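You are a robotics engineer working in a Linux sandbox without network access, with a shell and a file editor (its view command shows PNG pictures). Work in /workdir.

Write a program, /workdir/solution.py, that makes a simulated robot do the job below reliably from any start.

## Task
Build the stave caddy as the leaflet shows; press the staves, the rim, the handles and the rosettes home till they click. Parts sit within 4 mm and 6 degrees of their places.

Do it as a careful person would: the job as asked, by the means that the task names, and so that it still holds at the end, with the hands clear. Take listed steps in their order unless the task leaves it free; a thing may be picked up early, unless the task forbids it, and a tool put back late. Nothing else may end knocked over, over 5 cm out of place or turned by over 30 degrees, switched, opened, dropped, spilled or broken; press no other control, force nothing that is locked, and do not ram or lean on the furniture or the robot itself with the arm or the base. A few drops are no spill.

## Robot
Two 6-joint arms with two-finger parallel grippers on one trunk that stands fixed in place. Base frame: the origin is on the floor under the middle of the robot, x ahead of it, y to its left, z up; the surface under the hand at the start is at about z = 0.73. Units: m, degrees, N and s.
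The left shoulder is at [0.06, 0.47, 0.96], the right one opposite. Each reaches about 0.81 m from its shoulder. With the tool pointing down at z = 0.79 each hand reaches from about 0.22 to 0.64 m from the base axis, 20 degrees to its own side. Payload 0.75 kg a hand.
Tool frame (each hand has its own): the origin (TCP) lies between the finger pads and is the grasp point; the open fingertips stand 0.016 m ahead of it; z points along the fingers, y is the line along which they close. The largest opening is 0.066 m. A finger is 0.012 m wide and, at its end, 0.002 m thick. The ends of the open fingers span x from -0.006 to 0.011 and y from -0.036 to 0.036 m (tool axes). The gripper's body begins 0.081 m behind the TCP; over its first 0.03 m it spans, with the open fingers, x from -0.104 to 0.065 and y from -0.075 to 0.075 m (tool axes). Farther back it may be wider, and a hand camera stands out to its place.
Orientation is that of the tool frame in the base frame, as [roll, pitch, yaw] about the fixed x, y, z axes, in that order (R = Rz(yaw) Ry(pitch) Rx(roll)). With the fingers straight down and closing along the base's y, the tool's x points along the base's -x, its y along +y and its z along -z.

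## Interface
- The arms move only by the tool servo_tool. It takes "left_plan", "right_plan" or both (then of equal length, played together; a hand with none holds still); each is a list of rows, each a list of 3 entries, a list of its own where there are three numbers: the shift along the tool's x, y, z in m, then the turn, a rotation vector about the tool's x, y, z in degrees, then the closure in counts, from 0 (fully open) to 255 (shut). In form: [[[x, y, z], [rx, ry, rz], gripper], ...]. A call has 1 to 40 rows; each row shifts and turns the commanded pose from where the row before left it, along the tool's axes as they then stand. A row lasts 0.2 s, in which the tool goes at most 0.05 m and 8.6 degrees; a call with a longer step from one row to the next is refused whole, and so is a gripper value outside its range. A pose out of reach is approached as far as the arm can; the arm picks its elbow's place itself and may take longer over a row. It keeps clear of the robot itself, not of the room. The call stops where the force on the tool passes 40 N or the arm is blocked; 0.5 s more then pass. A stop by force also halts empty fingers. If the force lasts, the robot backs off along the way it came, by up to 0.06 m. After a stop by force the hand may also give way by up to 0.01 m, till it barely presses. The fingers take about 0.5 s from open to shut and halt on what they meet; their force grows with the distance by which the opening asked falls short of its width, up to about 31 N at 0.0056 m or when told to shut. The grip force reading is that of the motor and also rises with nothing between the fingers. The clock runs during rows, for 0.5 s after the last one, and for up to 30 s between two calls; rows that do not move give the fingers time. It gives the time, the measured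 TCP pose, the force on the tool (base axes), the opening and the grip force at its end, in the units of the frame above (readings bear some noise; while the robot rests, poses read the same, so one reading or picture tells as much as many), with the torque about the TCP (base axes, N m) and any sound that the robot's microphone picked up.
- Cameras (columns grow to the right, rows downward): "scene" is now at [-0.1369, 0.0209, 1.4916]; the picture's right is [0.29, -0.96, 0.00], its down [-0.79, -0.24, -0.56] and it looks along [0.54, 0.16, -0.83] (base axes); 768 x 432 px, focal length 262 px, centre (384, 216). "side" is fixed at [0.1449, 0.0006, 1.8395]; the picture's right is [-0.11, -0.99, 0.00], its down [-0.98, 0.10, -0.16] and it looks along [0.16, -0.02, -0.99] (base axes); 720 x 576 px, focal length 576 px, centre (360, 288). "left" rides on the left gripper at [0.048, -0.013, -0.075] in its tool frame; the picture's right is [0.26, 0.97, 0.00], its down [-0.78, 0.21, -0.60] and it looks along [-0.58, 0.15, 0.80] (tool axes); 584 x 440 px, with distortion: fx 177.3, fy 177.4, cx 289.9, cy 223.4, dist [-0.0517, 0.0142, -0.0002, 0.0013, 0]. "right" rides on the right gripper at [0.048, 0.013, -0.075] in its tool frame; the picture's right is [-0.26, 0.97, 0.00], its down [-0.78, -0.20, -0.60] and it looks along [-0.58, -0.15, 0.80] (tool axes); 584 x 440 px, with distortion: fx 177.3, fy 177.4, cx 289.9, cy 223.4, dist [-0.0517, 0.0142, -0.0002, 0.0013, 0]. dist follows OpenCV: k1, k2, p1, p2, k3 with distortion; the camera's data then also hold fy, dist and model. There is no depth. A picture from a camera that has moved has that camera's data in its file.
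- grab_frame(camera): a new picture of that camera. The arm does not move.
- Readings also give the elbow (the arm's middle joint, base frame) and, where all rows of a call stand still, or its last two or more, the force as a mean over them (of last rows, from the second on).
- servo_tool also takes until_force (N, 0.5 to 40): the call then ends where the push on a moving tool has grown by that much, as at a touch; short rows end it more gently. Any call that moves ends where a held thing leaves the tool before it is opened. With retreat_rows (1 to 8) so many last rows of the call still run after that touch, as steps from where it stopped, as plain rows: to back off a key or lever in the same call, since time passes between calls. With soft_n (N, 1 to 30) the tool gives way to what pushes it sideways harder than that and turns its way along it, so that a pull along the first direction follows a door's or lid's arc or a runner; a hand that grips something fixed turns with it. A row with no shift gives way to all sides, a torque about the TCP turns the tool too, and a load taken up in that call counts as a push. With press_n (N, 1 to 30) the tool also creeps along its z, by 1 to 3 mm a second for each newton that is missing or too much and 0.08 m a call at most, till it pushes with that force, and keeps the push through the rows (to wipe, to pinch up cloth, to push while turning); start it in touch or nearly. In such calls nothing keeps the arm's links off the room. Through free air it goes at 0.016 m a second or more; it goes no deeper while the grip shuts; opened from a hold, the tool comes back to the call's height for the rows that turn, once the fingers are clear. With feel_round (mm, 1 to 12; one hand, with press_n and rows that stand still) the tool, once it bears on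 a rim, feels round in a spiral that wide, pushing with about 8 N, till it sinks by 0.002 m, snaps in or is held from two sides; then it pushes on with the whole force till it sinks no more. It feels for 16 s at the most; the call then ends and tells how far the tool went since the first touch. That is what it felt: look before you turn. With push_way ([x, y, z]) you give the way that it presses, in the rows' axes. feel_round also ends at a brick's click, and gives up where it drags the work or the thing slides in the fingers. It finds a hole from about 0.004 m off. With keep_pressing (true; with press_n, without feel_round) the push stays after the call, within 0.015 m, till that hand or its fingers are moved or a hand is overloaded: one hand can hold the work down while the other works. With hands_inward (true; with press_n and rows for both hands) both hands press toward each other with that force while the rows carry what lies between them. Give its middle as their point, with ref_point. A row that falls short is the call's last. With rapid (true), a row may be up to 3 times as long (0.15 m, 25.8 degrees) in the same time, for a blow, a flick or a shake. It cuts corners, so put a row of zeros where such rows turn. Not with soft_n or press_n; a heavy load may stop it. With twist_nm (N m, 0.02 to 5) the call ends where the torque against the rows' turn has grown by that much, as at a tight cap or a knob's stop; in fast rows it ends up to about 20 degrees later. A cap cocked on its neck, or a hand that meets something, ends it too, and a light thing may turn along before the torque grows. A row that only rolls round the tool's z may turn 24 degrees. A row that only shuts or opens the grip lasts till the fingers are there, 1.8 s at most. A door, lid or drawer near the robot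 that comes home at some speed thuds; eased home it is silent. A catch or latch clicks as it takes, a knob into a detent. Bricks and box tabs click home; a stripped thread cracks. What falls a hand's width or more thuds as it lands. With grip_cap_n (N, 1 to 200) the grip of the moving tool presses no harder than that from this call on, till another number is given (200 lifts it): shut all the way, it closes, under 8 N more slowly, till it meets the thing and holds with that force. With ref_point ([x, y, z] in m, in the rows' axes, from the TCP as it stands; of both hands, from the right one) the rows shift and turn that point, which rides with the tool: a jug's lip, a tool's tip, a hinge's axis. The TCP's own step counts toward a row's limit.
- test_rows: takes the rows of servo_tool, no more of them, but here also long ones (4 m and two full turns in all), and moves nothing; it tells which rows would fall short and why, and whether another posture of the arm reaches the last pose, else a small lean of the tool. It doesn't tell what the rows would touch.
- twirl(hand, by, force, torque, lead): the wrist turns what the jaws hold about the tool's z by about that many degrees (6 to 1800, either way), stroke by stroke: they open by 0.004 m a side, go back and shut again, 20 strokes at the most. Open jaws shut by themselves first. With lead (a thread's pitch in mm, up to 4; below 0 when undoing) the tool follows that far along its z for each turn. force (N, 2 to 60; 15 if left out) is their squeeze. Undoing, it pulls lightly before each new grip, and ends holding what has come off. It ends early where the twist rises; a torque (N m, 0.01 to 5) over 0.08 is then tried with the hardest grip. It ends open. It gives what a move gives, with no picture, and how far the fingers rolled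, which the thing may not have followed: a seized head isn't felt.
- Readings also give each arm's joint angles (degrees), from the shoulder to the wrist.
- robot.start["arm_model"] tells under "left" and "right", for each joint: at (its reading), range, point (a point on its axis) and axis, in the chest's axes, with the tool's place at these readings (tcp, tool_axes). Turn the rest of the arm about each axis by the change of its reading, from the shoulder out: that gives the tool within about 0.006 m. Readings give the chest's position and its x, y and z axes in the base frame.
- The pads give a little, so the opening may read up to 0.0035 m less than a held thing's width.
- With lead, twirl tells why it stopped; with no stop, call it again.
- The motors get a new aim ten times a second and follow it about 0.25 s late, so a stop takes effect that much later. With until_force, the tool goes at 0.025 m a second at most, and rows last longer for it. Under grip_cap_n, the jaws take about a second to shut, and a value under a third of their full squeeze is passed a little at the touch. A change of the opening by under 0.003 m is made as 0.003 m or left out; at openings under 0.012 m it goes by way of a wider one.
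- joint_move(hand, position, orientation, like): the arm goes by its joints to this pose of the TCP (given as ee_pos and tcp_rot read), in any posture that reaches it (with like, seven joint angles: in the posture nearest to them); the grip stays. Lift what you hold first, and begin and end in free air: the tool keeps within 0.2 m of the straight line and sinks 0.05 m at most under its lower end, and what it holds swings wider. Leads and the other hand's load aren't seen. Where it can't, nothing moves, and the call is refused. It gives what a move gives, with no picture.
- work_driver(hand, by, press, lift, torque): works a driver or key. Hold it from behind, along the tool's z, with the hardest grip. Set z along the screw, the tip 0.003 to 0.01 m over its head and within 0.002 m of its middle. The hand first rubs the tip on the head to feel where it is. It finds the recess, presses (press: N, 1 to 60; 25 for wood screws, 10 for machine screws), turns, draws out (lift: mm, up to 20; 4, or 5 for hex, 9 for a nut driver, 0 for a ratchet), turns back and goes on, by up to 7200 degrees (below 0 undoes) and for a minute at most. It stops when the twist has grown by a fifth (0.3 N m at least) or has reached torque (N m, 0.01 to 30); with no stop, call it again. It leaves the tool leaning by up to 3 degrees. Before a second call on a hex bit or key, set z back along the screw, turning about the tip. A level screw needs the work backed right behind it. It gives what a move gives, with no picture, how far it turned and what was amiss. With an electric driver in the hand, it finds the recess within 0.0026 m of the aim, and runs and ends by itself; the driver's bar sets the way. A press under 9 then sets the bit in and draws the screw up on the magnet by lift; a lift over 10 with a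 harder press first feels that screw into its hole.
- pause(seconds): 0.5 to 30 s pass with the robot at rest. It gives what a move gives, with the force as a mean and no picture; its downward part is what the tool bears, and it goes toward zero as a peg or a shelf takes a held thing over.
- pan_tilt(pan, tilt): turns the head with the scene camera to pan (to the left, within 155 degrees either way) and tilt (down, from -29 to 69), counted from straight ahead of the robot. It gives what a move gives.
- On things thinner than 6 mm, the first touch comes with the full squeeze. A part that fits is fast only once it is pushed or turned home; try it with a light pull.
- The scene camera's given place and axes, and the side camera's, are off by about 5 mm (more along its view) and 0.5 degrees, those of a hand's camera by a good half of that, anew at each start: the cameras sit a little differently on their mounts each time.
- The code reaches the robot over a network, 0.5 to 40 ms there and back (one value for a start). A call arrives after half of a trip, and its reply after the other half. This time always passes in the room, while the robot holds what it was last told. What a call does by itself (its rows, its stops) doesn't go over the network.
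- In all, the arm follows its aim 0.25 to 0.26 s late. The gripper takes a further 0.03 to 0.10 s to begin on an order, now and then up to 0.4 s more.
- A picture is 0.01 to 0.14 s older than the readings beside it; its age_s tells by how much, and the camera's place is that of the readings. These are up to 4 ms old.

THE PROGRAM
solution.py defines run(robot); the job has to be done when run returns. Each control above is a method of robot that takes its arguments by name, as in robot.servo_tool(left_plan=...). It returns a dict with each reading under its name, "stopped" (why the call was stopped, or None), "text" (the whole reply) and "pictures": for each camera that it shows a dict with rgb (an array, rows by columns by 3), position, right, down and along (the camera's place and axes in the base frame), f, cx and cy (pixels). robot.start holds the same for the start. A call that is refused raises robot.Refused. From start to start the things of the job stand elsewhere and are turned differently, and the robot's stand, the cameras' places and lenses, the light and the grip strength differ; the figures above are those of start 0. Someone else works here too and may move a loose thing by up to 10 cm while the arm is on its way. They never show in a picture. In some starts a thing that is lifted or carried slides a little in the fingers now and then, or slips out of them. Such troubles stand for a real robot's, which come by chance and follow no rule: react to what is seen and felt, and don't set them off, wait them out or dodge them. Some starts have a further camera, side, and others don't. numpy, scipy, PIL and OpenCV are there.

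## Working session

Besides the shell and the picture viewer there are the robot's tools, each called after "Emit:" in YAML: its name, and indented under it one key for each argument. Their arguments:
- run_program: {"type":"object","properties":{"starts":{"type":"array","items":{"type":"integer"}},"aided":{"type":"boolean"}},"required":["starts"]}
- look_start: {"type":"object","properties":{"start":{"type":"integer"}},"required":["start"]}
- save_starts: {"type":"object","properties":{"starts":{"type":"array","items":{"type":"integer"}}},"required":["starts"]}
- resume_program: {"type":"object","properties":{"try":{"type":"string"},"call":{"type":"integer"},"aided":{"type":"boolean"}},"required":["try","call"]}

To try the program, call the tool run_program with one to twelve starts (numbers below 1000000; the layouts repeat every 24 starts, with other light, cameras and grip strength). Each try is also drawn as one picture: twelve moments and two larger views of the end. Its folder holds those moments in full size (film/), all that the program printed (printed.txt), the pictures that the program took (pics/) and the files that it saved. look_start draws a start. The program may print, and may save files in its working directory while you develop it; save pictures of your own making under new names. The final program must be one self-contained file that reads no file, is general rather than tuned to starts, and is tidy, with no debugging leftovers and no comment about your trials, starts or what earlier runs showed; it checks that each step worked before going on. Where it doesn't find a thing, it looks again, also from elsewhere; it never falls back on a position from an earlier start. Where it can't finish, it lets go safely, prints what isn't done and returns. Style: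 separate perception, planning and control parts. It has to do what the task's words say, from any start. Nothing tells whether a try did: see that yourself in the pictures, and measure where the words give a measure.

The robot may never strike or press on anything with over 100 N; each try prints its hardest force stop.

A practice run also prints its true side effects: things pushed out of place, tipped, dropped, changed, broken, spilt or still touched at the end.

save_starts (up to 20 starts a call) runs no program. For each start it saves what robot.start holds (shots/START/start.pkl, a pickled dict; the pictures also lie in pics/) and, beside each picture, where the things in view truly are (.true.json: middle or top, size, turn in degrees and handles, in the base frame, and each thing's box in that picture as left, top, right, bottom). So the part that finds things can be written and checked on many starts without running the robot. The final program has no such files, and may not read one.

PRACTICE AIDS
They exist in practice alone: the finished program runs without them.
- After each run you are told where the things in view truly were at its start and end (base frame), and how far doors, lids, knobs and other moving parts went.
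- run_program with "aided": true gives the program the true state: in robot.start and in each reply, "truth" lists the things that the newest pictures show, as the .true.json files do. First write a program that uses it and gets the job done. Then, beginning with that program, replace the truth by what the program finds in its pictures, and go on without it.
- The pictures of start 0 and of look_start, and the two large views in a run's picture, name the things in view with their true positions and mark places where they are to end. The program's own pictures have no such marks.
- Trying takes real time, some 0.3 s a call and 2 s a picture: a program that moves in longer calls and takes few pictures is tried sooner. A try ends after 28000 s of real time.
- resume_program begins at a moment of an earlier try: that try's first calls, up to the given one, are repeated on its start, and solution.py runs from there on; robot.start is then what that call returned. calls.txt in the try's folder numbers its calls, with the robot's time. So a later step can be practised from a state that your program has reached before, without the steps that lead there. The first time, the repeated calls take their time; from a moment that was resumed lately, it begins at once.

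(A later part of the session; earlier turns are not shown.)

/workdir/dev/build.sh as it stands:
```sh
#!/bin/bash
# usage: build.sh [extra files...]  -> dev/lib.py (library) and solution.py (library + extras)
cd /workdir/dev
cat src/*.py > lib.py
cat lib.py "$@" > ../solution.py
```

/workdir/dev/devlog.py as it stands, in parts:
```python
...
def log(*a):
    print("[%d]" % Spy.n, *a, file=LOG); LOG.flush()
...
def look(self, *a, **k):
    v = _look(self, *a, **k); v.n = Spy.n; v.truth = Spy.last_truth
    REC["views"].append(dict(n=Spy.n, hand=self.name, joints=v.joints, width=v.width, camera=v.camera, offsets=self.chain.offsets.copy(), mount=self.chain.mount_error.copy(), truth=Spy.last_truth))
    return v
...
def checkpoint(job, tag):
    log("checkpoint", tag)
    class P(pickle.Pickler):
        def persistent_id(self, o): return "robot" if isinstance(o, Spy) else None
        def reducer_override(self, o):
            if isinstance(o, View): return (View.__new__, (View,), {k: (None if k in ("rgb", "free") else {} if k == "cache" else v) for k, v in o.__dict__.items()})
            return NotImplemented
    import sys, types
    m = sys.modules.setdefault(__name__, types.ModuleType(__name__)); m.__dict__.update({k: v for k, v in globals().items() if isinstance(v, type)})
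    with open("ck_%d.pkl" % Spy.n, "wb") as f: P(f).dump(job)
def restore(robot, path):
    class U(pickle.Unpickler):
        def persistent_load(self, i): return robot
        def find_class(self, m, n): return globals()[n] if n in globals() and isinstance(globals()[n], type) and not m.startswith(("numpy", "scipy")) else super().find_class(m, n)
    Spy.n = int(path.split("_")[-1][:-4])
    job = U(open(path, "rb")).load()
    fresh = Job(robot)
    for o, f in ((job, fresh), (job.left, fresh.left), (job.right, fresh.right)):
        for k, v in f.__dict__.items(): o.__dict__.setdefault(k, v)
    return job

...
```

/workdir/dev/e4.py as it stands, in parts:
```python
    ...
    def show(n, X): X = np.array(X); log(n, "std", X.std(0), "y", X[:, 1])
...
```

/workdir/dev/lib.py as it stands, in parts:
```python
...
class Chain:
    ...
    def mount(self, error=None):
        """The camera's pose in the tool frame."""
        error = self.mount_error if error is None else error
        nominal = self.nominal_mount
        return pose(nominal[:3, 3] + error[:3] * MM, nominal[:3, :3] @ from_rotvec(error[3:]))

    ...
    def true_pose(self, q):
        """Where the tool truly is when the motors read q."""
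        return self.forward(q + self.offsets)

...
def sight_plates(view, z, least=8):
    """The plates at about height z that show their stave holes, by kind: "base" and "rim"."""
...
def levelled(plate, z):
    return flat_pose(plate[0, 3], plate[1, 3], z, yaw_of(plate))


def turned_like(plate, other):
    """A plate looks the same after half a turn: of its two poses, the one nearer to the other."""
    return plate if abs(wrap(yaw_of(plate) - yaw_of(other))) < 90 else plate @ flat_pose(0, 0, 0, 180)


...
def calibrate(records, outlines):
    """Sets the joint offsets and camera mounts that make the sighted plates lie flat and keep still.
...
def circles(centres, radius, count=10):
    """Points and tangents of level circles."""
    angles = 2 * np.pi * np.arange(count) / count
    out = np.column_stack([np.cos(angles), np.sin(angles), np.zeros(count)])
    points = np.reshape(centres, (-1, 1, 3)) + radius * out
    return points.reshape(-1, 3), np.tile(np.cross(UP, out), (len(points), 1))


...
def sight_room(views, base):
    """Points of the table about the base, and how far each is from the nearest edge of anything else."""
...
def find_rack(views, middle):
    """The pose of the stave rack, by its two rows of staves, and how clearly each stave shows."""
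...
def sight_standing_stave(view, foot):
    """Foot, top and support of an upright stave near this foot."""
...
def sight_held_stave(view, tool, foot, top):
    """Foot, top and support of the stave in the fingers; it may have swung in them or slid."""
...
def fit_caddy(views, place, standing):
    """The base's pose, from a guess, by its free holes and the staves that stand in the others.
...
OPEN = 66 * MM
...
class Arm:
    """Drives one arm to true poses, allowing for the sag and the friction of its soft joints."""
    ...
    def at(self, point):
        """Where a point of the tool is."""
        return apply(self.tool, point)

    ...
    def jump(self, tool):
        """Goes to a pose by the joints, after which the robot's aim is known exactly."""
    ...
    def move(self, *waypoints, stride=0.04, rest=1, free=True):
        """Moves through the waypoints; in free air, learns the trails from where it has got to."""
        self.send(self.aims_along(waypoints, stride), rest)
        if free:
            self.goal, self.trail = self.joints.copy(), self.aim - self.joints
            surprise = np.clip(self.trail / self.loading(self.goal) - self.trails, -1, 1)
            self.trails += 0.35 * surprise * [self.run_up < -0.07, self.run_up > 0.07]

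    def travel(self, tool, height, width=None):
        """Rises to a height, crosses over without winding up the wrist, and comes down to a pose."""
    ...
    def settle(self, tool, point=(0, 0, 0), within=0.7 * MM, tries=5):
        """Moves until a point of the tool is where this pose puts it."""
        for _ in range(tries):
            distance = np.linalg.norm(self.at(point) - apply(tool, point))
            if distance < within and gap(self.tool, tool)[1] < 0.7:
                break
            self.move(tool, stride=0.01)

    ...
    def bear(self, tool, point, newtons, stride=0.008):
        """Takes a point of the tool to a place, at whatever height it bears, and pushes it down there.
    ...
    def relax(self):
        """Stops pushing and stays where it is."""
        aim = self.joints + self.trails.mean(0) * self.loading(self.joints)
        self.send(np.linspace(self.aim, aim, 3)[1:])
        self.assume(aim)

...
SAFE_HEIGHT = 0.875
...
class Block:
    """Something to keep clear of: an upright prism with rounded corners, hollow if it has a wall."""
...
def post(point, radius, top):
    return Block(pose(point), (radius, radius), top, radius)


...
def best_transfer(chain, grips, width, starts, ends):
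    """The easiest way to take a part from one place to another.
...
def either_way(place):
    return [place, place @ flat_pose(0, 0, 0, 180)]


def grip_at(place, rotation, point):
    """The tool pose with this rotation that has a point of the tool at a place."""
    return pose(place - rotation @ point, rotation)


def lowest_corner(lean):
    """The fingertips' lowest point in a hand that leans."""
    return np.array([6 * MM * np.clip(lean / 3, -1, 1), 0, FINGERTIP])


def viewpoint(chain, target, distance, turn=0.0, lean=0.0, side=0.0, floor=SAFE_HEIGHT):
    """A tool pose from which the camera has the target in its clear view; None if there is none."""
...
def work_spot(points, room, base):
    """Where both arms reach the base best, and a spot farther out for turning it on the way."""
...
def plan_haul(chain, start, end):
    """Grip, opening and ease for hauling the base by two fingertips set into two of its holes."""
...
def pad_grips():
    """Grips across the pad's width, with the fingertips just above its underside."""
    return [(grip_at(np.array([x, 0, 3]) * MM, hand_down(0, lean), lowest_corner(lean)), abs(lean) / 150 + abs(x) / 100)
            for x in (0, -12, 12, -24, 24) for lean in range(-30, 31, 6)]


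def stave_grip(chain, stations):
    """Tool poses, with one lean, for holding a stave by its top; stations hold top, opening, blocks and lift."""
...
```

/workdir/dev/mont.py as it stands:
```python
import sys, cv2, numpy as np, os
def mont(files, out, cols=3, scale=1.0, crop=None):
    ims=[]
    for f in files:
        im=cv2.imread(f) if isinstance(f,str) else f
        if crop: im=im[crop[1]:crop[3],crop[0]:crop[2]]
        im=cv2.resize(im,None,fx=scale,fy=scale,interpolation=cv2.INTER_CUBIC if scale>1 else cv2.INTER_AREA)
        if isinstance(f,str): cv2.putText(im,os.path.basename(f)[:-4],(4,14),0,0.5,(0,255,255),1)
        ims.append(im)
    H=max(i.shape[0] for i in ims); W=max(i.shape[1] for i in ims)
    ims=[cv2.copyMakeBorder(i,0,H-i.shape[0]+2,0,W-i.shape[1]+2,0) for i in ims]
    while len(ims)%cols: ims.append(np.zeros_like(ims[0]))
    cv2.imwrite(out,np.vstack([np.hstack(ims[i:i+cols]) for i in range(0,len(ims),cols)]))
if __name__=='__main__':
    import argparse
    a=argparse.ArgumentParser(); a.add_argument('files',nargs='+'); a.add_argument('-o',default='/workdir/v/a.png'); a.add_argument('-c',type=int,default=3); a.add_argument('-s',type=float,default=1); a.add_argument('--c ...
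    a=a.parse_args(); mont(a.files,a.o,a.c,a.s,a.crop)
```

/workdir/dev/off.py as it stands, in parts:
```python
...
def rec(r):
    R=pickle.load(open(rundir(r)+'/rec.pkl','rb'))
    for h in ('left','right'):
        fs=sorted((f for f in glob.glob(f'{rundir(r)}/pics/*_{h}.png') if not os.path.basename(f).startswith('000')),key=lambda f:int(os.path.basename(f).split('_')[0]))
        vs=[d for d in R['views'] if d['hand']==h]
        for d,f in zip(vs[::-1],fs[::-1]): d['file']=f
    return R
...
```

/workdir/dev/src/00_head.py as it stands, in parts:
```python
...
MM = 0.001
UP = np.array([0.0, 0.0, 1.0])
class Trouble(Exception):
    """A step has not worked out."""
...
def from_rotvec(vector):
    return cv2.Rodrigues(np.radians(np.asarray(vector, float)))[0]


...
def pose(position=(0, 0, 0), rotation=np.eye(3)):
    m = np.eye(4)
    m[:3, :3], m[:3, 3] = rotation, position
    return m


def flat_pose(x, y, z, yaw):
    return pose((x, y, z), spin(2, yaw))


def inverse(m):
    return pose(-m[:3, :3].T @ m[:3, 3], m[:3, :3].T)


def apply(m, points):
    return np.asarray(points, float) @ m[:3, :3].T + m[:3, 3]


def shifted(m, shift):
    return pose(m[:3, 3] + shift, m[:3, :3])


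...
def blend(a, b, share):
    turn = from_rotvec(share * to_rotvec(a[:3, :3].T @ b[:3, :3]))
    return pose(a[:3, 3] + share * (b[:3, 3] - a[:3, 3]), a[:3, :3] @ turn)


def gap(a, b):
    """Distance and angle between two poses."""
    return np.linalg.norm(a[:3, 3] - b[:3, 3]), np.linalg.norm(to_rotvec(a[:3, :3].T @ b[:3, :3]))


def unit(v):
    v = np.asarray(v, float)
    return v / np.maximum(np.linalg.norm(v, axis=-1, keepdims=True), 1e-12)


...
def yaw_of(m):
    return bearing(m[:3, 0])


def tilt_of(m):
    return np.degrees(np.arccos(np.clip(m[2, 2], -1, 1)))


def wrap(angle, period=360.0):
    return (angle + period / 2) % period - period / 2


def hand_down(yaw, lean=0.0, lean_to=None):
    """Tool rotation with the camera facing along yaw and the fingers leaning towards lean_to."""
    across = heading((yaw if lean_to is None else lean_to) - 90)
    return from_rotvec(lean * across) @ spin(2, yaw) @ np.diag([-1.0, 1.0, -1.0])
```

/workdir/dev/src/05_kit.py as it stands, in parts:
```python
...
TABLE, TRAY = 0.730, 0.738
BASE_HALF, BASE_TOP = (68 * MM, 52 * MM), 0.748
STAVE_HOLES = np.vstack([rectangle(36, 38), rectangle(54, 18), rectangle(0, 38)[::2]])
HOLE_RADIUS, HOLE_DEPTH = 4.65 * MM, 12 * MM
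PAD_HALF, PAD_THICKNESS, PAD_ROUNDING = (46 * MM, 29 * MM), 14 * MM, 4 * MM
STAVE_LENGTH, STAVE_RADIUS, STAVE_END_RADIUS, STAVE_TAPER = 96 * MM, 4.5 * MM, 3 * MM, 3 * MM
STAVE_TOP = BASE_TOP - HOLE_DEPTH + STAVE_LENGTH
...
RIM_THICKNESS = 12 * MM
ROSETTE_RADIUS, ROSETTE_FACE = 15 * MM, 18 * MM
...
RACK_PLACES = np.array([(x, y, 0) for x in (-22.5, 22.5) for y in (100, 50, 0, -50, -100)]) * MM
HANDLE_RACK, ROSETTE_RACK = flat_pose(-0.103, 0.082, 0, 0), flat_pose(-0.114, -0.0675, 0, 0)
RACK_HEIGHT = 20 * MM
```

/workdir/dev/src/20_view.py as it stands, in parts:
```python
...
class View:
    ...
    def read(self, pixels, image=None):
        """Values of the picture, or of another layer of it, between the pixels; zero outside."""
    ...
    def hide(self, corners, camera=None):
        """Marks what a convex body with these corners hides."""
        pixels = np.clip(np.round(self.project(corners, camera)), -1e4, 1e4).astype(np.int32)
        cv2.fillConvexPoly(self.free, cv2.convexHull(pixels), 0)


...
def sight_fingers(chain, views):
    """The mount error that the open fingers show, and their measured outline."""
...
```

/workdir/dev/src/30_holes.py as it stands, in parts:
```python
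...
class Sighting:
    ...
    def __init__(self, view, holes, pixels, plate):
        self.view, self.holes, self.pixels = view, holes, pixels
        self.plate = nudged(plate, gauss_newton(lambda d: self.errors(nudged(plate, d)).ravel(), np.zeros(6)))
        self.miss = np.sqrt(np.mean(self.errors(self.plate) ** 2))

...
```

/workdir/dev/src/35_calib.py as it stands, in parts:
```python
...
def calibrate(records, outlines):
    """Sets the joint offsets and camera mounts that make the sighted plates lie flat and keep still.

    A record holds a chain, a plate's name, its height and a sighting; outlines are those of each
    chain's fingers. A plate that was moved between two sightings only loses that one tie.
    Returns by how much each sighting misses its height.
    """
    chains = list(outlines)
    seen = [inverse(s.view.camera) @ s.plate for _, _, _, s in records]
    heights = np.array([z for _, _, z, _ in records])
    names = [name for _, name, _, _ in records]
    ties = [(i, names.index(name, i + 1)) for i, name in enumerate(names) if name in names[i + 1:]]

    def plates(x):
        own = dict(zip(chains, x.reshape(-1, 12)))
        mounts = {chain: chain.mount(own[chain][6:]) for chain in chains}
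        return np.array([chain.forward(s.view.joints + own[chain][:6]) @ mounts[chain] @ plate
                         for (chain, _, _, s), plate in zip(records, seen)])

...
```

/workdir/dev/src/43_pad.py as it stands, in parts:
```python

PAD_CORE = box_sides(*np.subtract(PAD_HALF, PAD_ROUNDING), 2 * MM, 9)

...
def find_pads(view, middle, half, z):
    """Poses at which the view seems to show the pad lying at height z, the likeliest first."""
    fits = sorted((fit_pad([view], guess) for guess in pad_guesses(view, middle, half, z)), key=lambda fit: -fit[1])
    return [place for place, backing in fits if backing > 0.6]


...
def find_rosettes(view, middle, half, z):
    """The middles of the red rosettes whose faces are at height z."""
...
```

View /workdir/v/a.png

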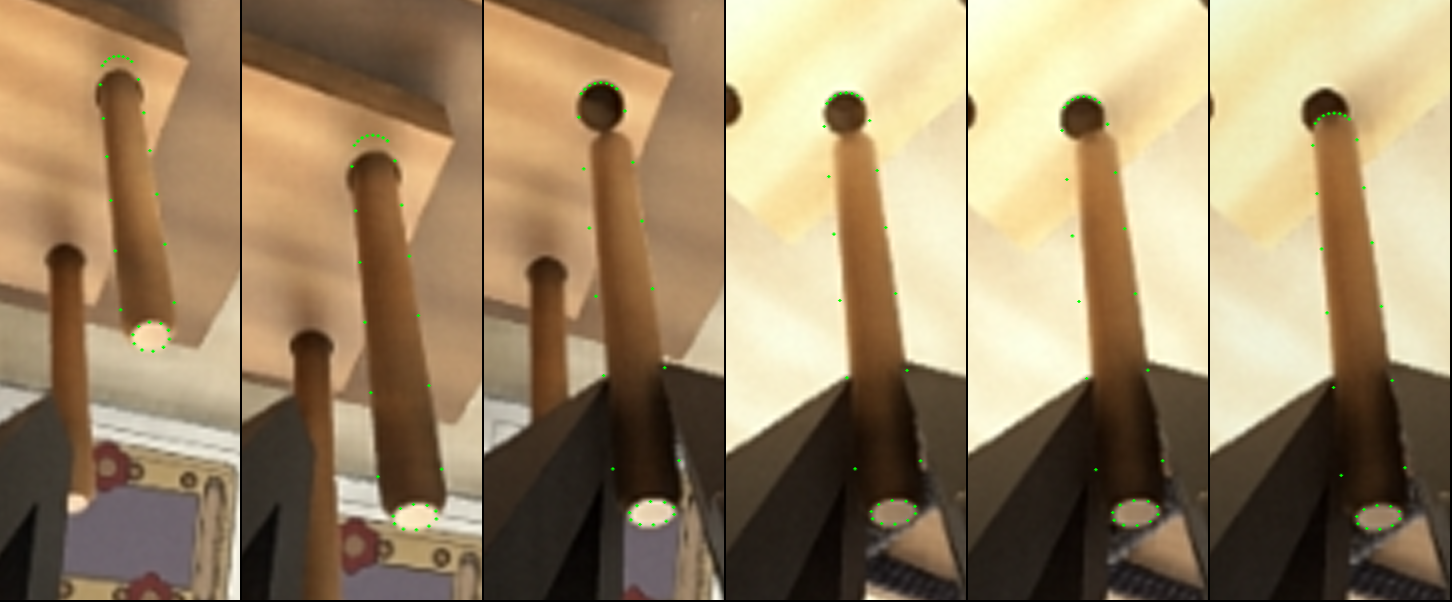

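```bash
cd /workdir/dev; sed -i 's/14 \* MM, 4 \* MM$/14 * MM, 2.5 * MM/' src/05_kit.py; sed -i 's/PAD_ROUNDING), 2 \* MM, 9)/PAD_ROUNDING), 3 * MM, 9)/' src/43_pad.py
cat > src/70_job.py <<'EOF'


# ======================================================================================
# The job: what is known of the table, and finding things on it
# ======================================================================================

# Distance, turn, lean and side lean of the views in which an arm learns its offsets.
LEARNING_VIEWS = [(0.22, 0, 0, 0), (0.21, -45, 10, 0), (0.21, 0, 10, -22), (0.21, 45, 10, 0), (0.21, 0, 10, 22),
                  (0.24, 0, 35, 0), (0.28, 20, 0, 0)]
PLATE_HEIGHTS = {"base": BASE_TOP, "rim": TRAY + RIM_THICKNESS}
MIDDLE_SPOTS = [(0.44, 0.0), (0.32, 0.0), (0.55, 0.0), (0.44, 0.12), (0.44, -0.12)]
RIGHT_SPOTS = [(0.33, -0.22), (0.25, -0.25), (0.43, -0.25), (0.33, -0.4), (0.45, -0.42), (0.23, -0.42), (0.33, -0.1),
               (0.55, -0.3), (0.55, -0.48), (0.33, -0.58)]


def note(*words):
    pass


class Scout:
    """Looks for the parts with the hands' cameras and remembers where they are."""

    def __init__(self, robot):
        self.left, self.right = Arm(robot, "left"), Arm(robot, "right")
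        self.records, self.outlines, self.table_views = [], {}, []
        self.places, self.rosettes = {}, []
        self.padded = False
        self.standing = np.zeros(len(STAVE_HOLES), bool)
        self.racked = np.ones(len(RACK_PLACES), bool)

    def home(self, arm):
        return pose((0.33, -0.36 * arm.chain.side, 1.0), hand_down(20 * arm.chain.side))

    def park(self, arm):
        if gap(arm.target, self.home(arm))[0] > 0.02:
            arm.travel(self.home(arm), 0.94)

    def look_at(self, arm, target, *how, floor=SAFE_HEIGHT):
        """Pictures the target; None if the arm cannot get such a view."""
        tool = viewpoint(arm.chain, np.asarray(target, float), *how, floor=floor)
        if tool is None:
            return None
        arm.travel(tool, floor)
        return arm.look()

    def sweep(self, arm, spots, floor=SAFE_HEIGHT):
        """Overviews of these spots of the table, one after the other."""
        for (x, y), turn in zip(spots, itertools.cycle((0, -30, 25))):
            view = self.look_at(arm, (x, y, TRAY), 0.3, turn, floor=floor)
            if view is not None:
                yield view, (x, y)

    def near(self, arm, place, spots, floor=SAFE_HEIGHT):
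        """Views of a place: two close ones, then overviews about it and of other spots."""
        for turn in (0, 35):
            view = self.look_at(arm, place, 0.22, turn, floor=floor)
            if view is not None:
                yield view, place[:2]
        around = [place[:2] + shift for shift in ((0, 0), (0.08, 0), (0, 0.1), (0, -0.1))]
        yield from self.sweep(arm, around + spots, floor)

    def learn(self, arm, name, spots, views):
        """Finds a plate and pictures it from several sides, for the arm's calibration."""
        z, taken = PLATE_HEIGHTS[name], []
        for view, _ in self.sweep(arm, spots):
            taken.append(view)
            sighting = sight_plates(view, z).get(name)
            if sighting:
                break
        else:
            raise Trouble("the %s is not to be seen" % name)
        self.records.append((arm.chain, name, z, sighting))
        for how in views:
            view = self.look_at(arm, sighting.plate[:3, 3], *how)
            if view is not None:
                taken.append(view)
                found = sight_plates(view, z).get(name)
                if found:
                    sighting = found
                    self.records.append((arm.chain, name, z, found))
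        if arm.chain not in self.outlines:
            arm.chain.mount_error, self.outlines[arm.chain] = sight_fingers(arm.chain, taken)
        plates = calibrate(self.records, self.outlines)
        for (_, kind, height, _), plate in zip(self.records, plates):
            self.places[kind] = levelled(plate, height)
        self.table_views += [(arm.chain, view) for view in taken]
        for chain, view in self.table_views:
            view.camera = chain.true_pose(view.joints) @ chain.mount()

    def get_ready(self):
        """Calibrates both arms on the base and the rim, and finds the stave rack."""
        for arm in (self.left, self.right):
            arm.jump(self.home(arm))
        self.learn(self.right, "base", MIDDLE_SPOTS, LEARNING_VIEWS)
        self.learn(self.right, "rim", RIGHT_SPOTS, LEARNING_VIEWS[:4])
        self.seek_rack()
        self.park(self.right)
        self.learn(self.left, "base", [self.places["base"][:2, 3]] + MIDDLE_SPOTS, LEARNING_VIEWS)

    def seek_rack(self):
        """Finds the stave rack, starting behind the rim, and notes the rosettes that lie about it."""
        for spot in [self.places["rim"][:2, 3] + (0.2, -0.07), (0.5, -0.3), (0.6, -0.3), (0.5, -0.4), (0.5, -0.2)]:
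            views = [self.look_at(self.right, (*spot, 0.78), 0.24, turn, 15) for turn in (-25, 25)]
            views = [view for view in views if view is not None]
            if views:
                rack, scores = find_rack(views, spot)
                note("rack", rack[:2, 3], scores)
                if np.median(scores) > 0.15:
                    self.places["rack"] = rack
                    return
        raise Trouble("the staves are not to be seen")

    def spot_caddy(self, view):
        """Notes the base's pose if the view shows it; returns whether it does."""
        known = self.places["base"]
        if not self.padded:
            sighting = sight_plates(view, BASE_TOP, least=7).get("base")
            if sighting:
                self.places["base"] = turned_like(levelled(sighting.plate, BASE_TOP), known)
            return bool(sighting)
        fits = [fit_caddy([view], known, self.standing)]
        if fits[0][1] < 0.7:
            for pad in find_pads(view, known[:2, 3], 0.2, BASE_TOP):
                fits += [fit_caddy([view], turned_like(pad, known) @ inverse(self.pad_on_base), self.standing)]
        place, backing, each = max(fits, key=lambda fit: fit[1])
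        note("caddy", (place - known)[:2, 3] / MM, wrap(yaw_of(place) - yaw_of(known)), [f[1] for f in fits], each)
        if backing > 0.5:
            self.places["base"] = place
        return backing > 0.5

    def seek_caddy(self, arm, floor=SAFE_HEIGHT):
        """Finds the base where it was, or else near by; returns the view that shows it."""
        for view, _ in self.near(arm, self.places["base"][:3, 3], MIDDLE_SPOTS, floor):
            if self.spot_caddy(view):
                return view
        raise Trouble("the base is not to be seen")

    def seek_pad(self):
        """Finds the pad in two views that agree, and notes the rosettes that they show."""
        arm = self.right
        start = self.places["pad"] if "pad" in self.places else self.places["rack"] @ flat_pose(-0.2, -0.09, 0, 0)
        for view, spot in self.near(arm, start[:3, 3], RIGHT_SPOTS + MIDDLE_SPOTS):
            for pad in find_pads(view, spot, 0.25, TRAY):
                second = self.look_at(arm, pad[:3, 3], 0.19, -25)
                for again in find_pads(second, pad[:2, 3], 0.1, TRAY) if second else []:
                    if np.linalg.norm((again - pad)[:2, 3]) < 0.012:
                        self.places["pad"] = again
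                        self.rosettes = [r for v in (view, second) for r in find_rosettes(v, pad[:2, 3], 0.13, TRAY + ROSETTE_FACE)]
                        return again
        raise Trouble("the pad is not to be seen")

    def tray_blocks(self):
        """What stands on the right tray."""
        rack = self.places["rack"]
        blocks = [Block(rack, (0.035, 0.112), TRAY + RACK_HEIGHT),
                  Block(rack @ ROSETTE_RACK, (0.012, 0.045), TRAY + RACK_HEIGHT),
                  Block(rack @ HANDLE_RACK, (0.047, 0.039), TRAY + 0.055)]
        blocks += [post(foot, STAVE_RADIUS, TRAY + STAVE_LENGTH) for foot in apply(rack, RACK_PLACES[self.racked])]
        return blocks + [post(face, ROSETTE_RADIUS, face[2] + 2 * MM) for face in self.rosettes]

    def stave_blocks(self):
        return [post(hole, STAVE_RADIUS, STAVE_TOP) for hole in apply(self.places["base"], STAVE_HOLES[self.standing])]
EOF
cat > src/80_steps.py <<'EOF'


# ======================================================================================
# The job: its steps
# ======================================================================================

CARRY_HEIGHT = 0.945
TCP = np.zeros(3)


class Job(Scout):
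    def centre_base(self):
        """Hauls the base to where both arms reach it well."""
        arm = self.left
        spot, far = work_spot(*sight_room([view for _, view in self.table_views], self.places["base"]), self.places["base"])
        note("spot", spot[:2, 3], far[:2, 3])
        for _ in range(6):
            base = self.places["base"]
            turn = wrap(yaw_of(spot) - yaw_of(base), 180)
            way, detour = (np.linalg.norm((end - base)[:2, 3]) for end in (spot, far))
            note("base", base[:2, 3], yaw_of(base))
            if way < 0.015 and abs(turn) < 18:
                break
            end, way = (far, detour) if abs(turn) > 20 + way / 0.0015 and way < detour else (spot, way)
            limit = 10 + way / 0.0015
            self.haul(arm, base, flat_pose(*end[:3, 3], yaw_of(base) + np.clip(turn, -limit, limit)))
            self.seek_caddy(arm)
        self.park(arm)

    def haul(self, arm, start, end):
        grip, width, easy = plan_haul(arm.chain, start, end)
        note("haul", width, easy, tilt_of(grip))
        corner = lowest_corner(30)
        arm.travel(shifted(start @ grip, 6 * MM * UP), 0.85, width)
        arm.settle(shifted(start @ grip, 6 * MM * UP), corner, within=1.2 * MM)
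        arm.move(shifted(start @ grip, -3 * MM * UP), stride=0.004, free=False)
        arm.bear(start @ grip, corner, 8)
        depth = arm.at(corner)[2]
        distance, angle = gap(start, end)
        count = int(max(distance / 0.018, angle / 8)) + 1
        for share in np.r_[np.arange(1, count + 1) / count, 1]:
            arm.bear(blend(start, end, share) @ grip, corner, 8)
            if arm.at(corner)[2] > depth + 3.5 * MM:
                note("slipped out", share)
                break
        self.places["base"] = levelled(arm.tool @ inverse(grip), BASE_TOP)
        arm.relax()
        arm.move(shifted(arm.tool, 0.04 * UP), free=False)
        arm.closure = 0

    def lay_pad(self):
        """Lays the pad on the middle of the base, and sets it right until it lies true."""
        arm = self.right
        self.seek_caddy(arm)
        pad = self.seek_pad()
        for _ in range(5):
            self.carry_pad(arm, pad)
            base = self.places["base"]
            view = self.look_at(arm, base[:3, 3], 0.2)
            pads = find_pads(view, base[:2, 3], 0.12, BASE_TOP)
            base, backing, _ = fit_caddy([view], base, self.standing)
            if pads and backing > 0.5:
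                pad, self.places["base"] = turned_like(pads[0], base), base
                self.pad_on_base = inverse(base) @ pad
                note("pad on base", self.pad_on_base[:2, 3] / MM, yaw_of(self.pad_on_base), backing)
                if np.linalg.norm(self.pad_on_base[:2, 3]) < 2.2 * MM and abs(yaw_of(self.pad_on_base)) < 2.5:
                    self.padded = True
                    return
            else:
                pad = self.seek_pad()
        raise Trouble("the pad does not lie true")

    def carry_pad(self, arm, pad):
        blocks = self.tray_blocks() + [Block(self.places["rim"], BASE_HALF, self.places["rim"][2, 3])]
        easy, grip, pad, base = best_transfer(arm.chain, pad_grips(), OPEN, (either_way(pad), blocks, 0.06),
                                              (either_way(self.places["base"]), [], 0.06))
        note("pad grip", easy, 180 - tilt_of(grip), grip[:3, 3] / MM)
        arm.travel(shifted(pad @ grip, 0.045 * UP), SAFE_HEIGHT, OPEN)
        pads = find_pads(arm.look(), pad[:2, 3], 0.08, pad[2, 3])
        if not pads or gap(turned_like(pads[0], pad), pad)[0] > 0.015:
            raise Trouble("the pad is no longer where it was")
        note("pad again", (pads[0] - pad)[:2, 3] / MM)
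        pad = turned_like(pads[0], pad)
        arm.move(shifted(pad @ grip, 0.018 * UP))
        arm.settle(shifted(pad @ grip, 0.018 * UP))
        arm.move(pad @ grip, stride=0.008)
        held = inverse(pad) @ arm.tool
        arm.grip(0.052)
        note("pad width", arm.width, arm.reply["right_finger_force"], (held - grip)[:3, 3] / MM)
        if arm.width < 0.0535:
            raise Trouble("the pad is not in the fingers")
        grip = shifted(grip, (held - grip)[:3, 3] * [1, 0, 1])
        arm.move(shifted(arm.target, 0.02 * UP), stride=0.01, free=False)
        arm.travel(shifted(base @ grip, 0.06 * UP), SAFE_HEIGHT + 0.015)
        if not self.spot_caddy(arm.look()):
            self.seek_caddy(arm, SAFE_HEIGHT + 0.015)
        base = turned_like(self.places["base"], base)
        arm.travel(shifted(base @ grip, 5 * MM * UP), BASE_TOP + 0.06)
        arm.settle(shifted(base @ grip, 5 * MM * UP))
        arm.move(shifted(base @ grip, -0.5 * MM * UP), stride=0.003, free=False)
        arm.grip(OPEN)
        arm.move(shifted(arm.tool, 0.03 * UP), stride=0.01, free=False)

    def set_stave(self):
        """Takes the next stave from the rack to the farthest free hole and presses it home."""
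        arm = self.right
        holes = apply(self.places["base"], STAVE_HOLES)
        index = np.where(self.standing, 0, np.linalg.norm(holes - arm.chain.shoulder, axis=1)).argmax()
        slot = np.flatnonzero(self.racked)[0]
        self.racked[slot] = False
        foot = apply(self.places["rack"], RACK_PLACES[slot])
        easy, (pick, put) = stave_grip(arm.chain, [(foot + STAVE_LENGTH * UP, 0.026, self.tray_blocks(), 0.11),
                                                   ((*holes[index, :2], STAVE_TOP) * np.ones(3), 0.016, self.stave_blocks(), 0.11)])
        note("stave", slot, "hole", index, easy, 180 - tilt_of(pick))
        arm.travel(shifted(pick, 0.03 * UP), SAFE_HEIGHT, 0.026)
        seen, top, backing = sight_standing_stave(arm.look(), foot)
        note("racked", (seen - foot) / MM, backing)
        if backing < 0.5:
            raise Trouble("a stave is missing from the rack")
        pick = shifted(pick, seen - foot)
        arm.move(pick, stride=0.015)
        arm.settle(pick, within=1.2 * MM)
        arm.grip(0)
        if not 4 * MM < arm.width < 12 * MM:
            raise Trouble("the stave is not in the fingers")
        ends = apply(inverse(arm.tool), [seen, top])
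        arm.move(shifted(arm.target, 0.025 * UP), stride=0.012, rest=0, free=False)

        def upright(place):
            rotation = from_rotvec(np.degrees(np.cross(put[:3, :3] @ unit(ends[1] - ends[0]), UP))) @ put[:3, :3]
            return grip_at(place, rotation, ends[0])

        arm.travel(upright(apply(self.places["base"], (0, 0, 0.1))), CARRY_HEIGHT)
        if not self.spot_caddy(self.past_stave(arm, ends)):
            self.seek_caddy(arm, CARRY_HEIGHT)
            arm.travel(upright(apply(self.places["base"], (0, 0, 0.1))), CARRY_HEIGHT)
        arm.move(upright(apply(self.places["base"], (0, 0, 0.028))))
        view = arm.look()
        *seen, backing = sight_held_stave(view, arm.tool, *apply(arm.tool, ends))
        seen = apply(inverse(arm.tool), seen)
        note("held", (seen - ends).ravel() / MM, backing)
        if backing < 0.5:
            raise Trouble("the stave is not to be seen in the fingers")
        ends = seen
        self.spot_caddy(self.past_stave(arm, ends, view))
        hole = apply(self.places["base"], STAVE_HOLES[index])
        arm.move(upright(hole + 0.028 * UP), upright(hole + 0.004 * UP))
        outward = unit((hole - arm.chain.shoulder) * [1, 1, 0])
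        for ahead, aside in [(0, 0), (-2, 0), (2, 0), (0, 2), (0, -2), (-4, 0), (4, 0)]:
            aim = hole + (ahead * outward + aside * np.cross(UP, outward)) * MM
            arm.settle(upright(aim + 0.003 * UP), ends[0], within=0.6 * MM)
            before = arm.at(ends[0]) - aim
            arm.move(upright(aim - 0.006 * UP), stride=0.003, free=False)
            note("try", ahead, aside, before / MM, (arm.at(ends[0]) - hole) / MM)
            if arm.at(ends[0])[2] < hole[2] - 4 * MM:
                break
            arm.look()
        else:
            raise Trouble("the stave does not find its hole")
        clicks = arm.clicks
        arm.move(upright(hole - 0.012 * UP), stride=0.003, free=False)
        tool = arm.tool
        for newtons in (5, 9, 13, 16, 19):
            note("press", newtons, (arm.at(ends[0]) - hole) / MM, arm.force, arm.side_push[:2])
            if arm.clicks > clicks or arm.at(ends[0])[2] < hole[2] - HOLE_DEPTH - 4 * MM:
                break
            arm.bear(tool, TCP, newtons)
        note("pressed", arm.clicks - clicks, (arm.at(ends[0]) - hole) / MM, arm.force)
        arm.relax()
        arm.grip(0.016)
        arm.move(shifted(arm.tool, 0.035 * UP), stride=0.015, free=False)
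        self.standing[index] = True

    def past_stave(self, arm, ends, view=None):
        """A view in which the held stave is marked as hiding what lies behind it."""
        view = view or arm.look()
        view.hide(circles(apply(arm.tool, ends), 8 * MM)[0])
        return view
EOF
cat >> devlog.py <<'EOF'
def note(*w): log(*[round(float(x), 3) if isinstance(x, (float, np.floating)) else np.array(x) if isinstance(x, list) else x for x in w])
EOF
python3 - <<'EOF'
s=open('devlog.py').read()
s=s.replace('''(None if k in ("rgb", "free") else {} if k == "cache" else v)''','''({} if k == "cache" else v.astype(np.uint8) if k in ("rgb", "free") else v)''')
s=s.replace('''    fresh = Job(robot)
''','''    for _, v in getattr(job, "table_views", []): v.rgb, v.free = v.rgb.astype(np.float32), v.free.astype(np.float32)
    fresh = Job(robot)
''')
s=s.replace('''    log("checkpoint", tag)
''','''    log("checkpoint", tag)
    if tag != "ready": job = copy.copy(job); job.table_views = []; job.records = []; job.outlines = {}
''')
open('devlog.py','w').write(s)
EOF
cat > e8.py <<'EOF'

@guarded
def run(robot):
    job = Job(robot); job.get_ready(); checkpoint(job, "ready")
    for a in (job.left, job.right): log(a.chain.offsets, a.chain.mount_error)
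    job.centre_base(); checkpoint(job, "centred")
    job.lay_pad(); checkpoint(job, "pad")
    for k in range(10):
        job.set_stave(); checkpoint(job, "stave")
    job.seek_caddy(job.right); job.park(job.right); checkpoint(job, "staves")
EOF
./build.sh devlog.py e8.py; python3 -c "import lib"
```

```text
(no output)
```

Emit:
run_program:
  starts: [0,23]

```text
start 0: the program ran to its end; ended at 216 s after 136 calls; force stops 0; side effects: none; picture: runs/017_start0/film.png
truly, at the start (base frame, m): drilled caddy base middle [0.343, 0.019, 0.739], turned -5.0 degrees; lining pad middle [0.28, -0.36, 0.745], turned -90.0 degrees; plaited band middle [0.466, 0.233, 0.747], turned -86.0 degrees; plaited band middle [0.296, 0.382, 0.747], turned -86.0 degrees; plaited band middle [0.456, 0.393, 0.747], turned -86.0 degrees; plaited band middle [0.307, 0.223, 0.747], turned -86.0 degrees; wooden stave middle [0.475, -0.175, 0.786], turned -90.0 degrees; wooden stave middle [0.475, -0.225, 0.786], turned -90.0 degrees; wooden stave middle [0.475, -0.275, 0.786], turned -90.0 degrees; wooden stave middle [0.475, -0.325, 0.786], turned -90.0 degrees; wooden stave middle [0.475, -0.375, 0.786], turned -90.0 degrees; wooden stave middle [0.52, -0.175, 0.786], turned -90.0 degrees; wooden stave middle [0.52, -0.225, 0.786], turned -90.0 degrees; wooden stave middle [0.52, -0.275, 0.786], turned -90.0 degrees; wooden stave middle [0.52, -0.325, 0.786], turned -90.0 degrees; wooden stave middle [0.52, -0.375, 0.786], turned -90.0 degrees
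truly, at the end (base frame, m): drilled caddy base middle [0.299, -0.011, 0.739], turned -8.0 degrees; lining pad middle [0.28, -0.36, 0.745], turned -90.0 degrees; plaited band middle [0.466, 0.233, 0.747], turned -86.0 degrees; plaited band middle [0.296, 0.382, 0.747], turned -86.0 degrees; plaited band middle [0.456, 0.393, 0.747], turned -86.0 degrees; plaited band middle [0.307, 0.223, 0.747], turned -86.0 degrees; wooden stave middle [0.475, -0.175, 0.786], turned -90.0 degrees; wooden stave middle [0.475, -0.225, 0.786], turned -90.0 degrees; wooden stave middle [0.475, -0.275, 0.786], turned -90.0 degrees; wooden stave middle [0.475, -0.325, 0.786], turned -90.0 degrees; wooden stave middle [0.475, -0.375, 0.786], turned -90.0 degrees; wooden stave middle [0.52, -0.175, 0.786], turned -90.0 degrees; wooden stave middle [0.52, -0.225, 0.786], turned -90.0 degrees; wooden stave middle [0.52, -0.275, 0.786], turned -90.0 degrees; wooden stave middle [0.52, -0.325, 0.786], turned -90.0 degrees; wooden stave middle [0.52, -0.375, 0.786], turned -90.0 degrees
solution.py", line 1645, in run
    job.lay_pad(); checkpoint(job, "pad")
    ~~~~~~~~~~~^^
  File "solution.py", line 1438, in lay_pad
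    pad = self.seek_pad()
  File "solution.py", line 1371, in seek_pad
    raise Trouble("the pad is not to be seen")
<run_path>.Trouble: the pad is not to be seen

start 23: the program ran to its end; ended at 133 s after 82 calls; force stops 0; side effects: none; picture: runs/017_start23/film.png
truly, at the start (base frame, m): drilled caddy base middle [0.563, -0.001, 0.739], turned 15.0 degrees; lining pad middle [0.449, -0.475, 0.745], turned 132.0 degrees; plaited band middle [0.594, 0.187, 0.747], turned -3.0 degrees; plaited band middle [0.41, 0.345, 0.747], turned -90.0 degrees; plaited band middle [0.641, 0.336, 0.747], turned -2.0 degrees; plaited band middle [0.41, 0.185, 0.747], turned -90.0 degrees; wooden stave middle [0.555, -0.234, 0.786], turned -82.0 degrees; wooden stave middle [0.562, -0.284, 0.786], turned -82.0 degrees; wooden stave middle [0.569, -0.333, 0.786], turned -82.0 degrees; wooden stave middle [0.575, -0.383, 0.786], turned -82.0 degrees; wooden stave middle [0.582, -0.433, 0.786], turned -82.0 degrees; wooden stave middle [0.6, -0.228, 0.786], turned -82.0 degrees; wooden stave middle [0.606, -0.278, 0.786], turned -82.0 degrees; wooden stave middle [0.613, -0.327, 0.786], turned -82.0 degrees; wooden stave middle [0.62, -0.377, 0.786], turned -82.0 degrees; wooden stave middle [0.626, -0.427, 0.786], turned -82.0 degrees
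truly, at the end (base frame, m): drilled caddy base middle [0.309, -0.02, 0.738], turned -4.0 degrees; lining pad middle [0.449, -0.475, 0.745], turned 132.0 degrees; plaited band middle [0.594, 0.187, 0.747], turned -3.0 degrees; plaited band middle [0.41, 0.345, 0.747], turned -90.0 degrees; plaited band middle [0.641, 0.336, 0.747], turned -2.0 degrees; plaited band middle [0.41, 0.185, 0.747], turned -90.0 degrees; wooden stave middle [0.555, -0.234, 0.786], turned -82.0 degrees; wooden stave middle [0.562, -0.284, 0.786], turned -82.0 degrees; wooden stave middle [0.569, -0.333, 0.786], turned -82.0 degrees; wooden stave middle [0.575, -0.383, 0.786], turned -82.0 degrees; wooden stave middle [0.582, -0.433, 0.786], turned -82.0 degrees; wooden stave middle [0.6, -0.228, 0.786], turned -82.0 degrees; wooden stave middle [0.606, -0.278, 0.786], turned -82.0 degrees; wooden stave middle [0.613, -0.327, 0.786], turned -82.0 degrees; wooden stave middle [0.62, -0.377, 0.786], turned -82.0 degrees; wooden stave middle [0.626, -0.427, 0.786], turned -82.0 degrees
; checkpoint(job, "pad")
    ~~~~~~~~~~~^^
  File "solution.py", line 1440, in lay_pad
    self.carry_pad(arm, pad)
    ~~~~~~~~~~~~~~^^^^^^^^^^
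  File "solution.py", line 1464, in carry_pad
    raise Trouble("the pad is no longer where it was")
<run_path>.Trouble: the pad is no longer where it was
```

```bash
cd /workdir/dev; for s in 0 23; do grep -v "^ " ../runs/017_start$s/log.txt | cut -c1-170; done; python3 mont.py $(ls ../runs/017_start0/pics/*_right.png | grep -v /000 | tail -20 | head -4)  $(ls ../runs/017_start23/pics/*_right.png | tail -4) -c 4 -s 0.7
```

```text
[32] rack [ 0.5  -0.25] [0.3  0.32 0.24 0.11 0.2  0.28 0.35 0.28 0.28 0.21]
[49] checkpoint ready
[49] [-2.21 -0.24  0.3   2.46  3.43 -1.52] [ 2.18 -1.4  -5.97 -0.17 -0.    0.08]
[49] [-2.02 -3.45  1.4  13.34 -3.06  8.95] [ 0.3  -0.33 -5.83 -0.12  0.12 -0.09]
[49] spot [ 0.3  -0.01] [0.4 0. ]
[49] base [0.34 0.02] -3.44
[49] haul 0.057 1.0 139.0
[63] base [ 0.42 -0.03] 10.441
[63] haul 0.057 0.684 139.0
[81] base [ 0.3  -0.01] -7.131
[82] checkpoint centred
[136] Traceback (most recent call last):
<run_path>.Trouble: the pad is not to be seen

[32] rack [ 0.57 -0.29] [0.22 0.42 0.38 0.37 0.4  0.32 0.37 0.46 0.5  0.53]
[49] checkpoint ready
[49] [ 1.55  0.18 -0.27 -2.85 -0.48  0.65] [ 1.44  0.58 -1.41 -0.03 -0.02 -0.07]
[49] [-0.62  0.56 -0.97 10.02  3.79 -5.09] [-4.75 -0.48  3.6  -0.46 -0.36 -0.1 ]
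[49] spot [ 0.31 -0.02] [ 0.36 -0.04]
[49] base [ 0.56 -0.  ] 14.357
[49] haul 0.056 0.681 149.0
[73] base [ 0.31 -0.02] -5.086
[74] checkpoint centred
[80] pad grip 0.694 0.0 [24.   0.  19.6]
[82] Traceback (most recent call last):
<run_path>.Trouble: the pad is no longer where it was
```

View /workdir/v/a.png

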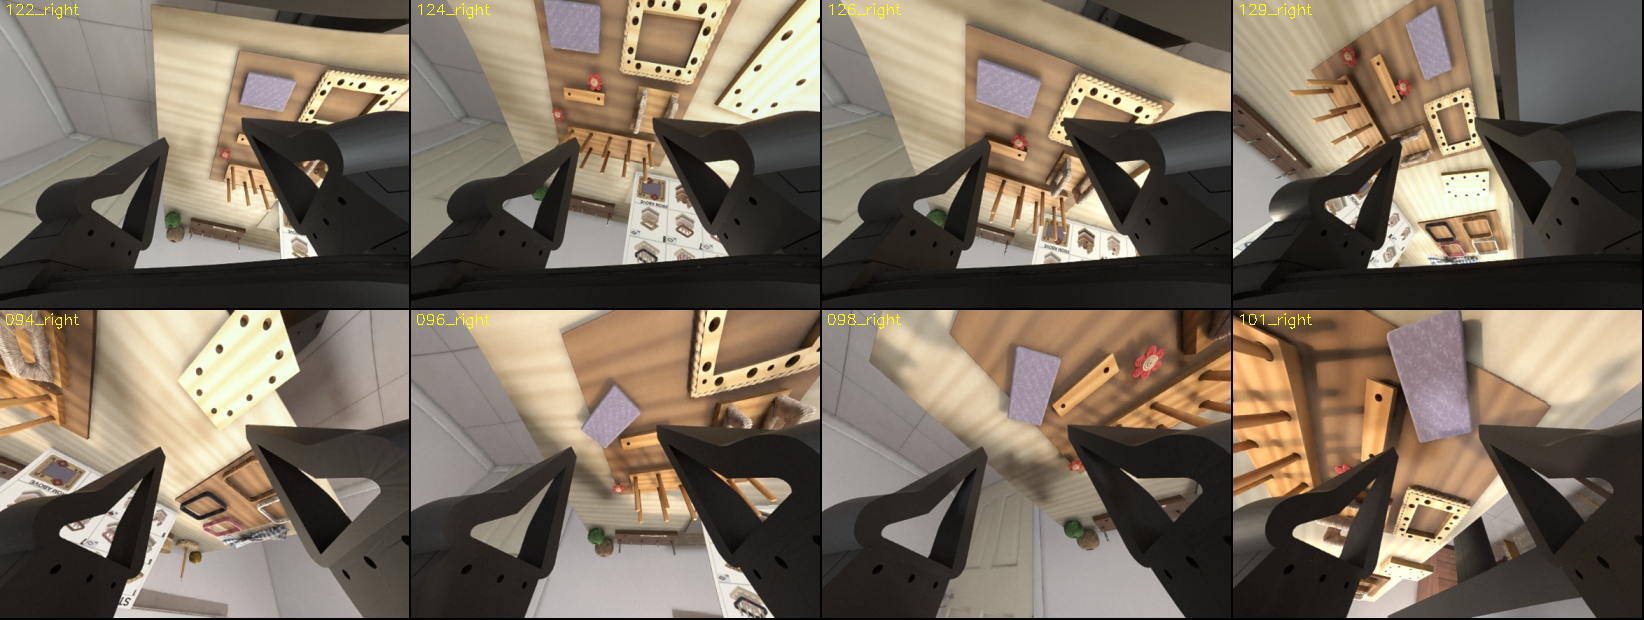

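```bash
cd /workdir/dev; python3 - <<'EOF'
s=open('src/30_holes.py').read()
s=s.replace('''        self.miss = np.sqrt''','''        self.from_camera = inverse(view.camera) @ self.plate
        self.miss = np.sqrt''')
open('src/30_holes.py','w').write(s)
s=open('src/35_calib.py').read()
s=s.replace("    seen = [inverse(s.view.camera) @ s.plate for _, _, _, s in records]\n","")
s=s.replace('''@ mounts[chain] @ plate
                         for (chain, _, _, s), plate in zip(records, seen)])''','''@ mounts[chain] @ s.from_camera
                         for chain, _, _, s in records])''')
open('src/35_calib.py','w').write(s)
EOF
./build.sh; python3 - <<'EOF'
from off import *
R=rec('017_start0')
for c in R['calls']:
    if 47<=c[0]<=63: print(c[0],c[1],c[3]['time_s'],c[3]['left_ee_pos'],c[3].get('heard'),c[3]['left_wrist_force'])
EOF
python3 mont.py $(ls ../runs/017_start0/pics/*_left.png | tail -4) -c 4 -s 0.7; cat ../runs/017_start0/printed.txt | head -5; ls ../runs/017_start0/film
```

```text
solution.py", line 1645, in run
    job.lay_pad(); checkpoint(job, "pad")
    ~~~~~~~~~~~^^
  File "solution.py", line 1438, in lay_pad
    pad = self.seek_pad()
00_0s.png
01_20s.png
02_31s.png
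03_50s.png
04_67s.png
05_85s.png
06_96s.png
07_115s.png
08_138s.png
09_168s.png
10_190s.png
11_216s.pngTraceback (most recent call last):
  File "<stdin>", line 4, in <module>
KeyError: 'time_s'
```

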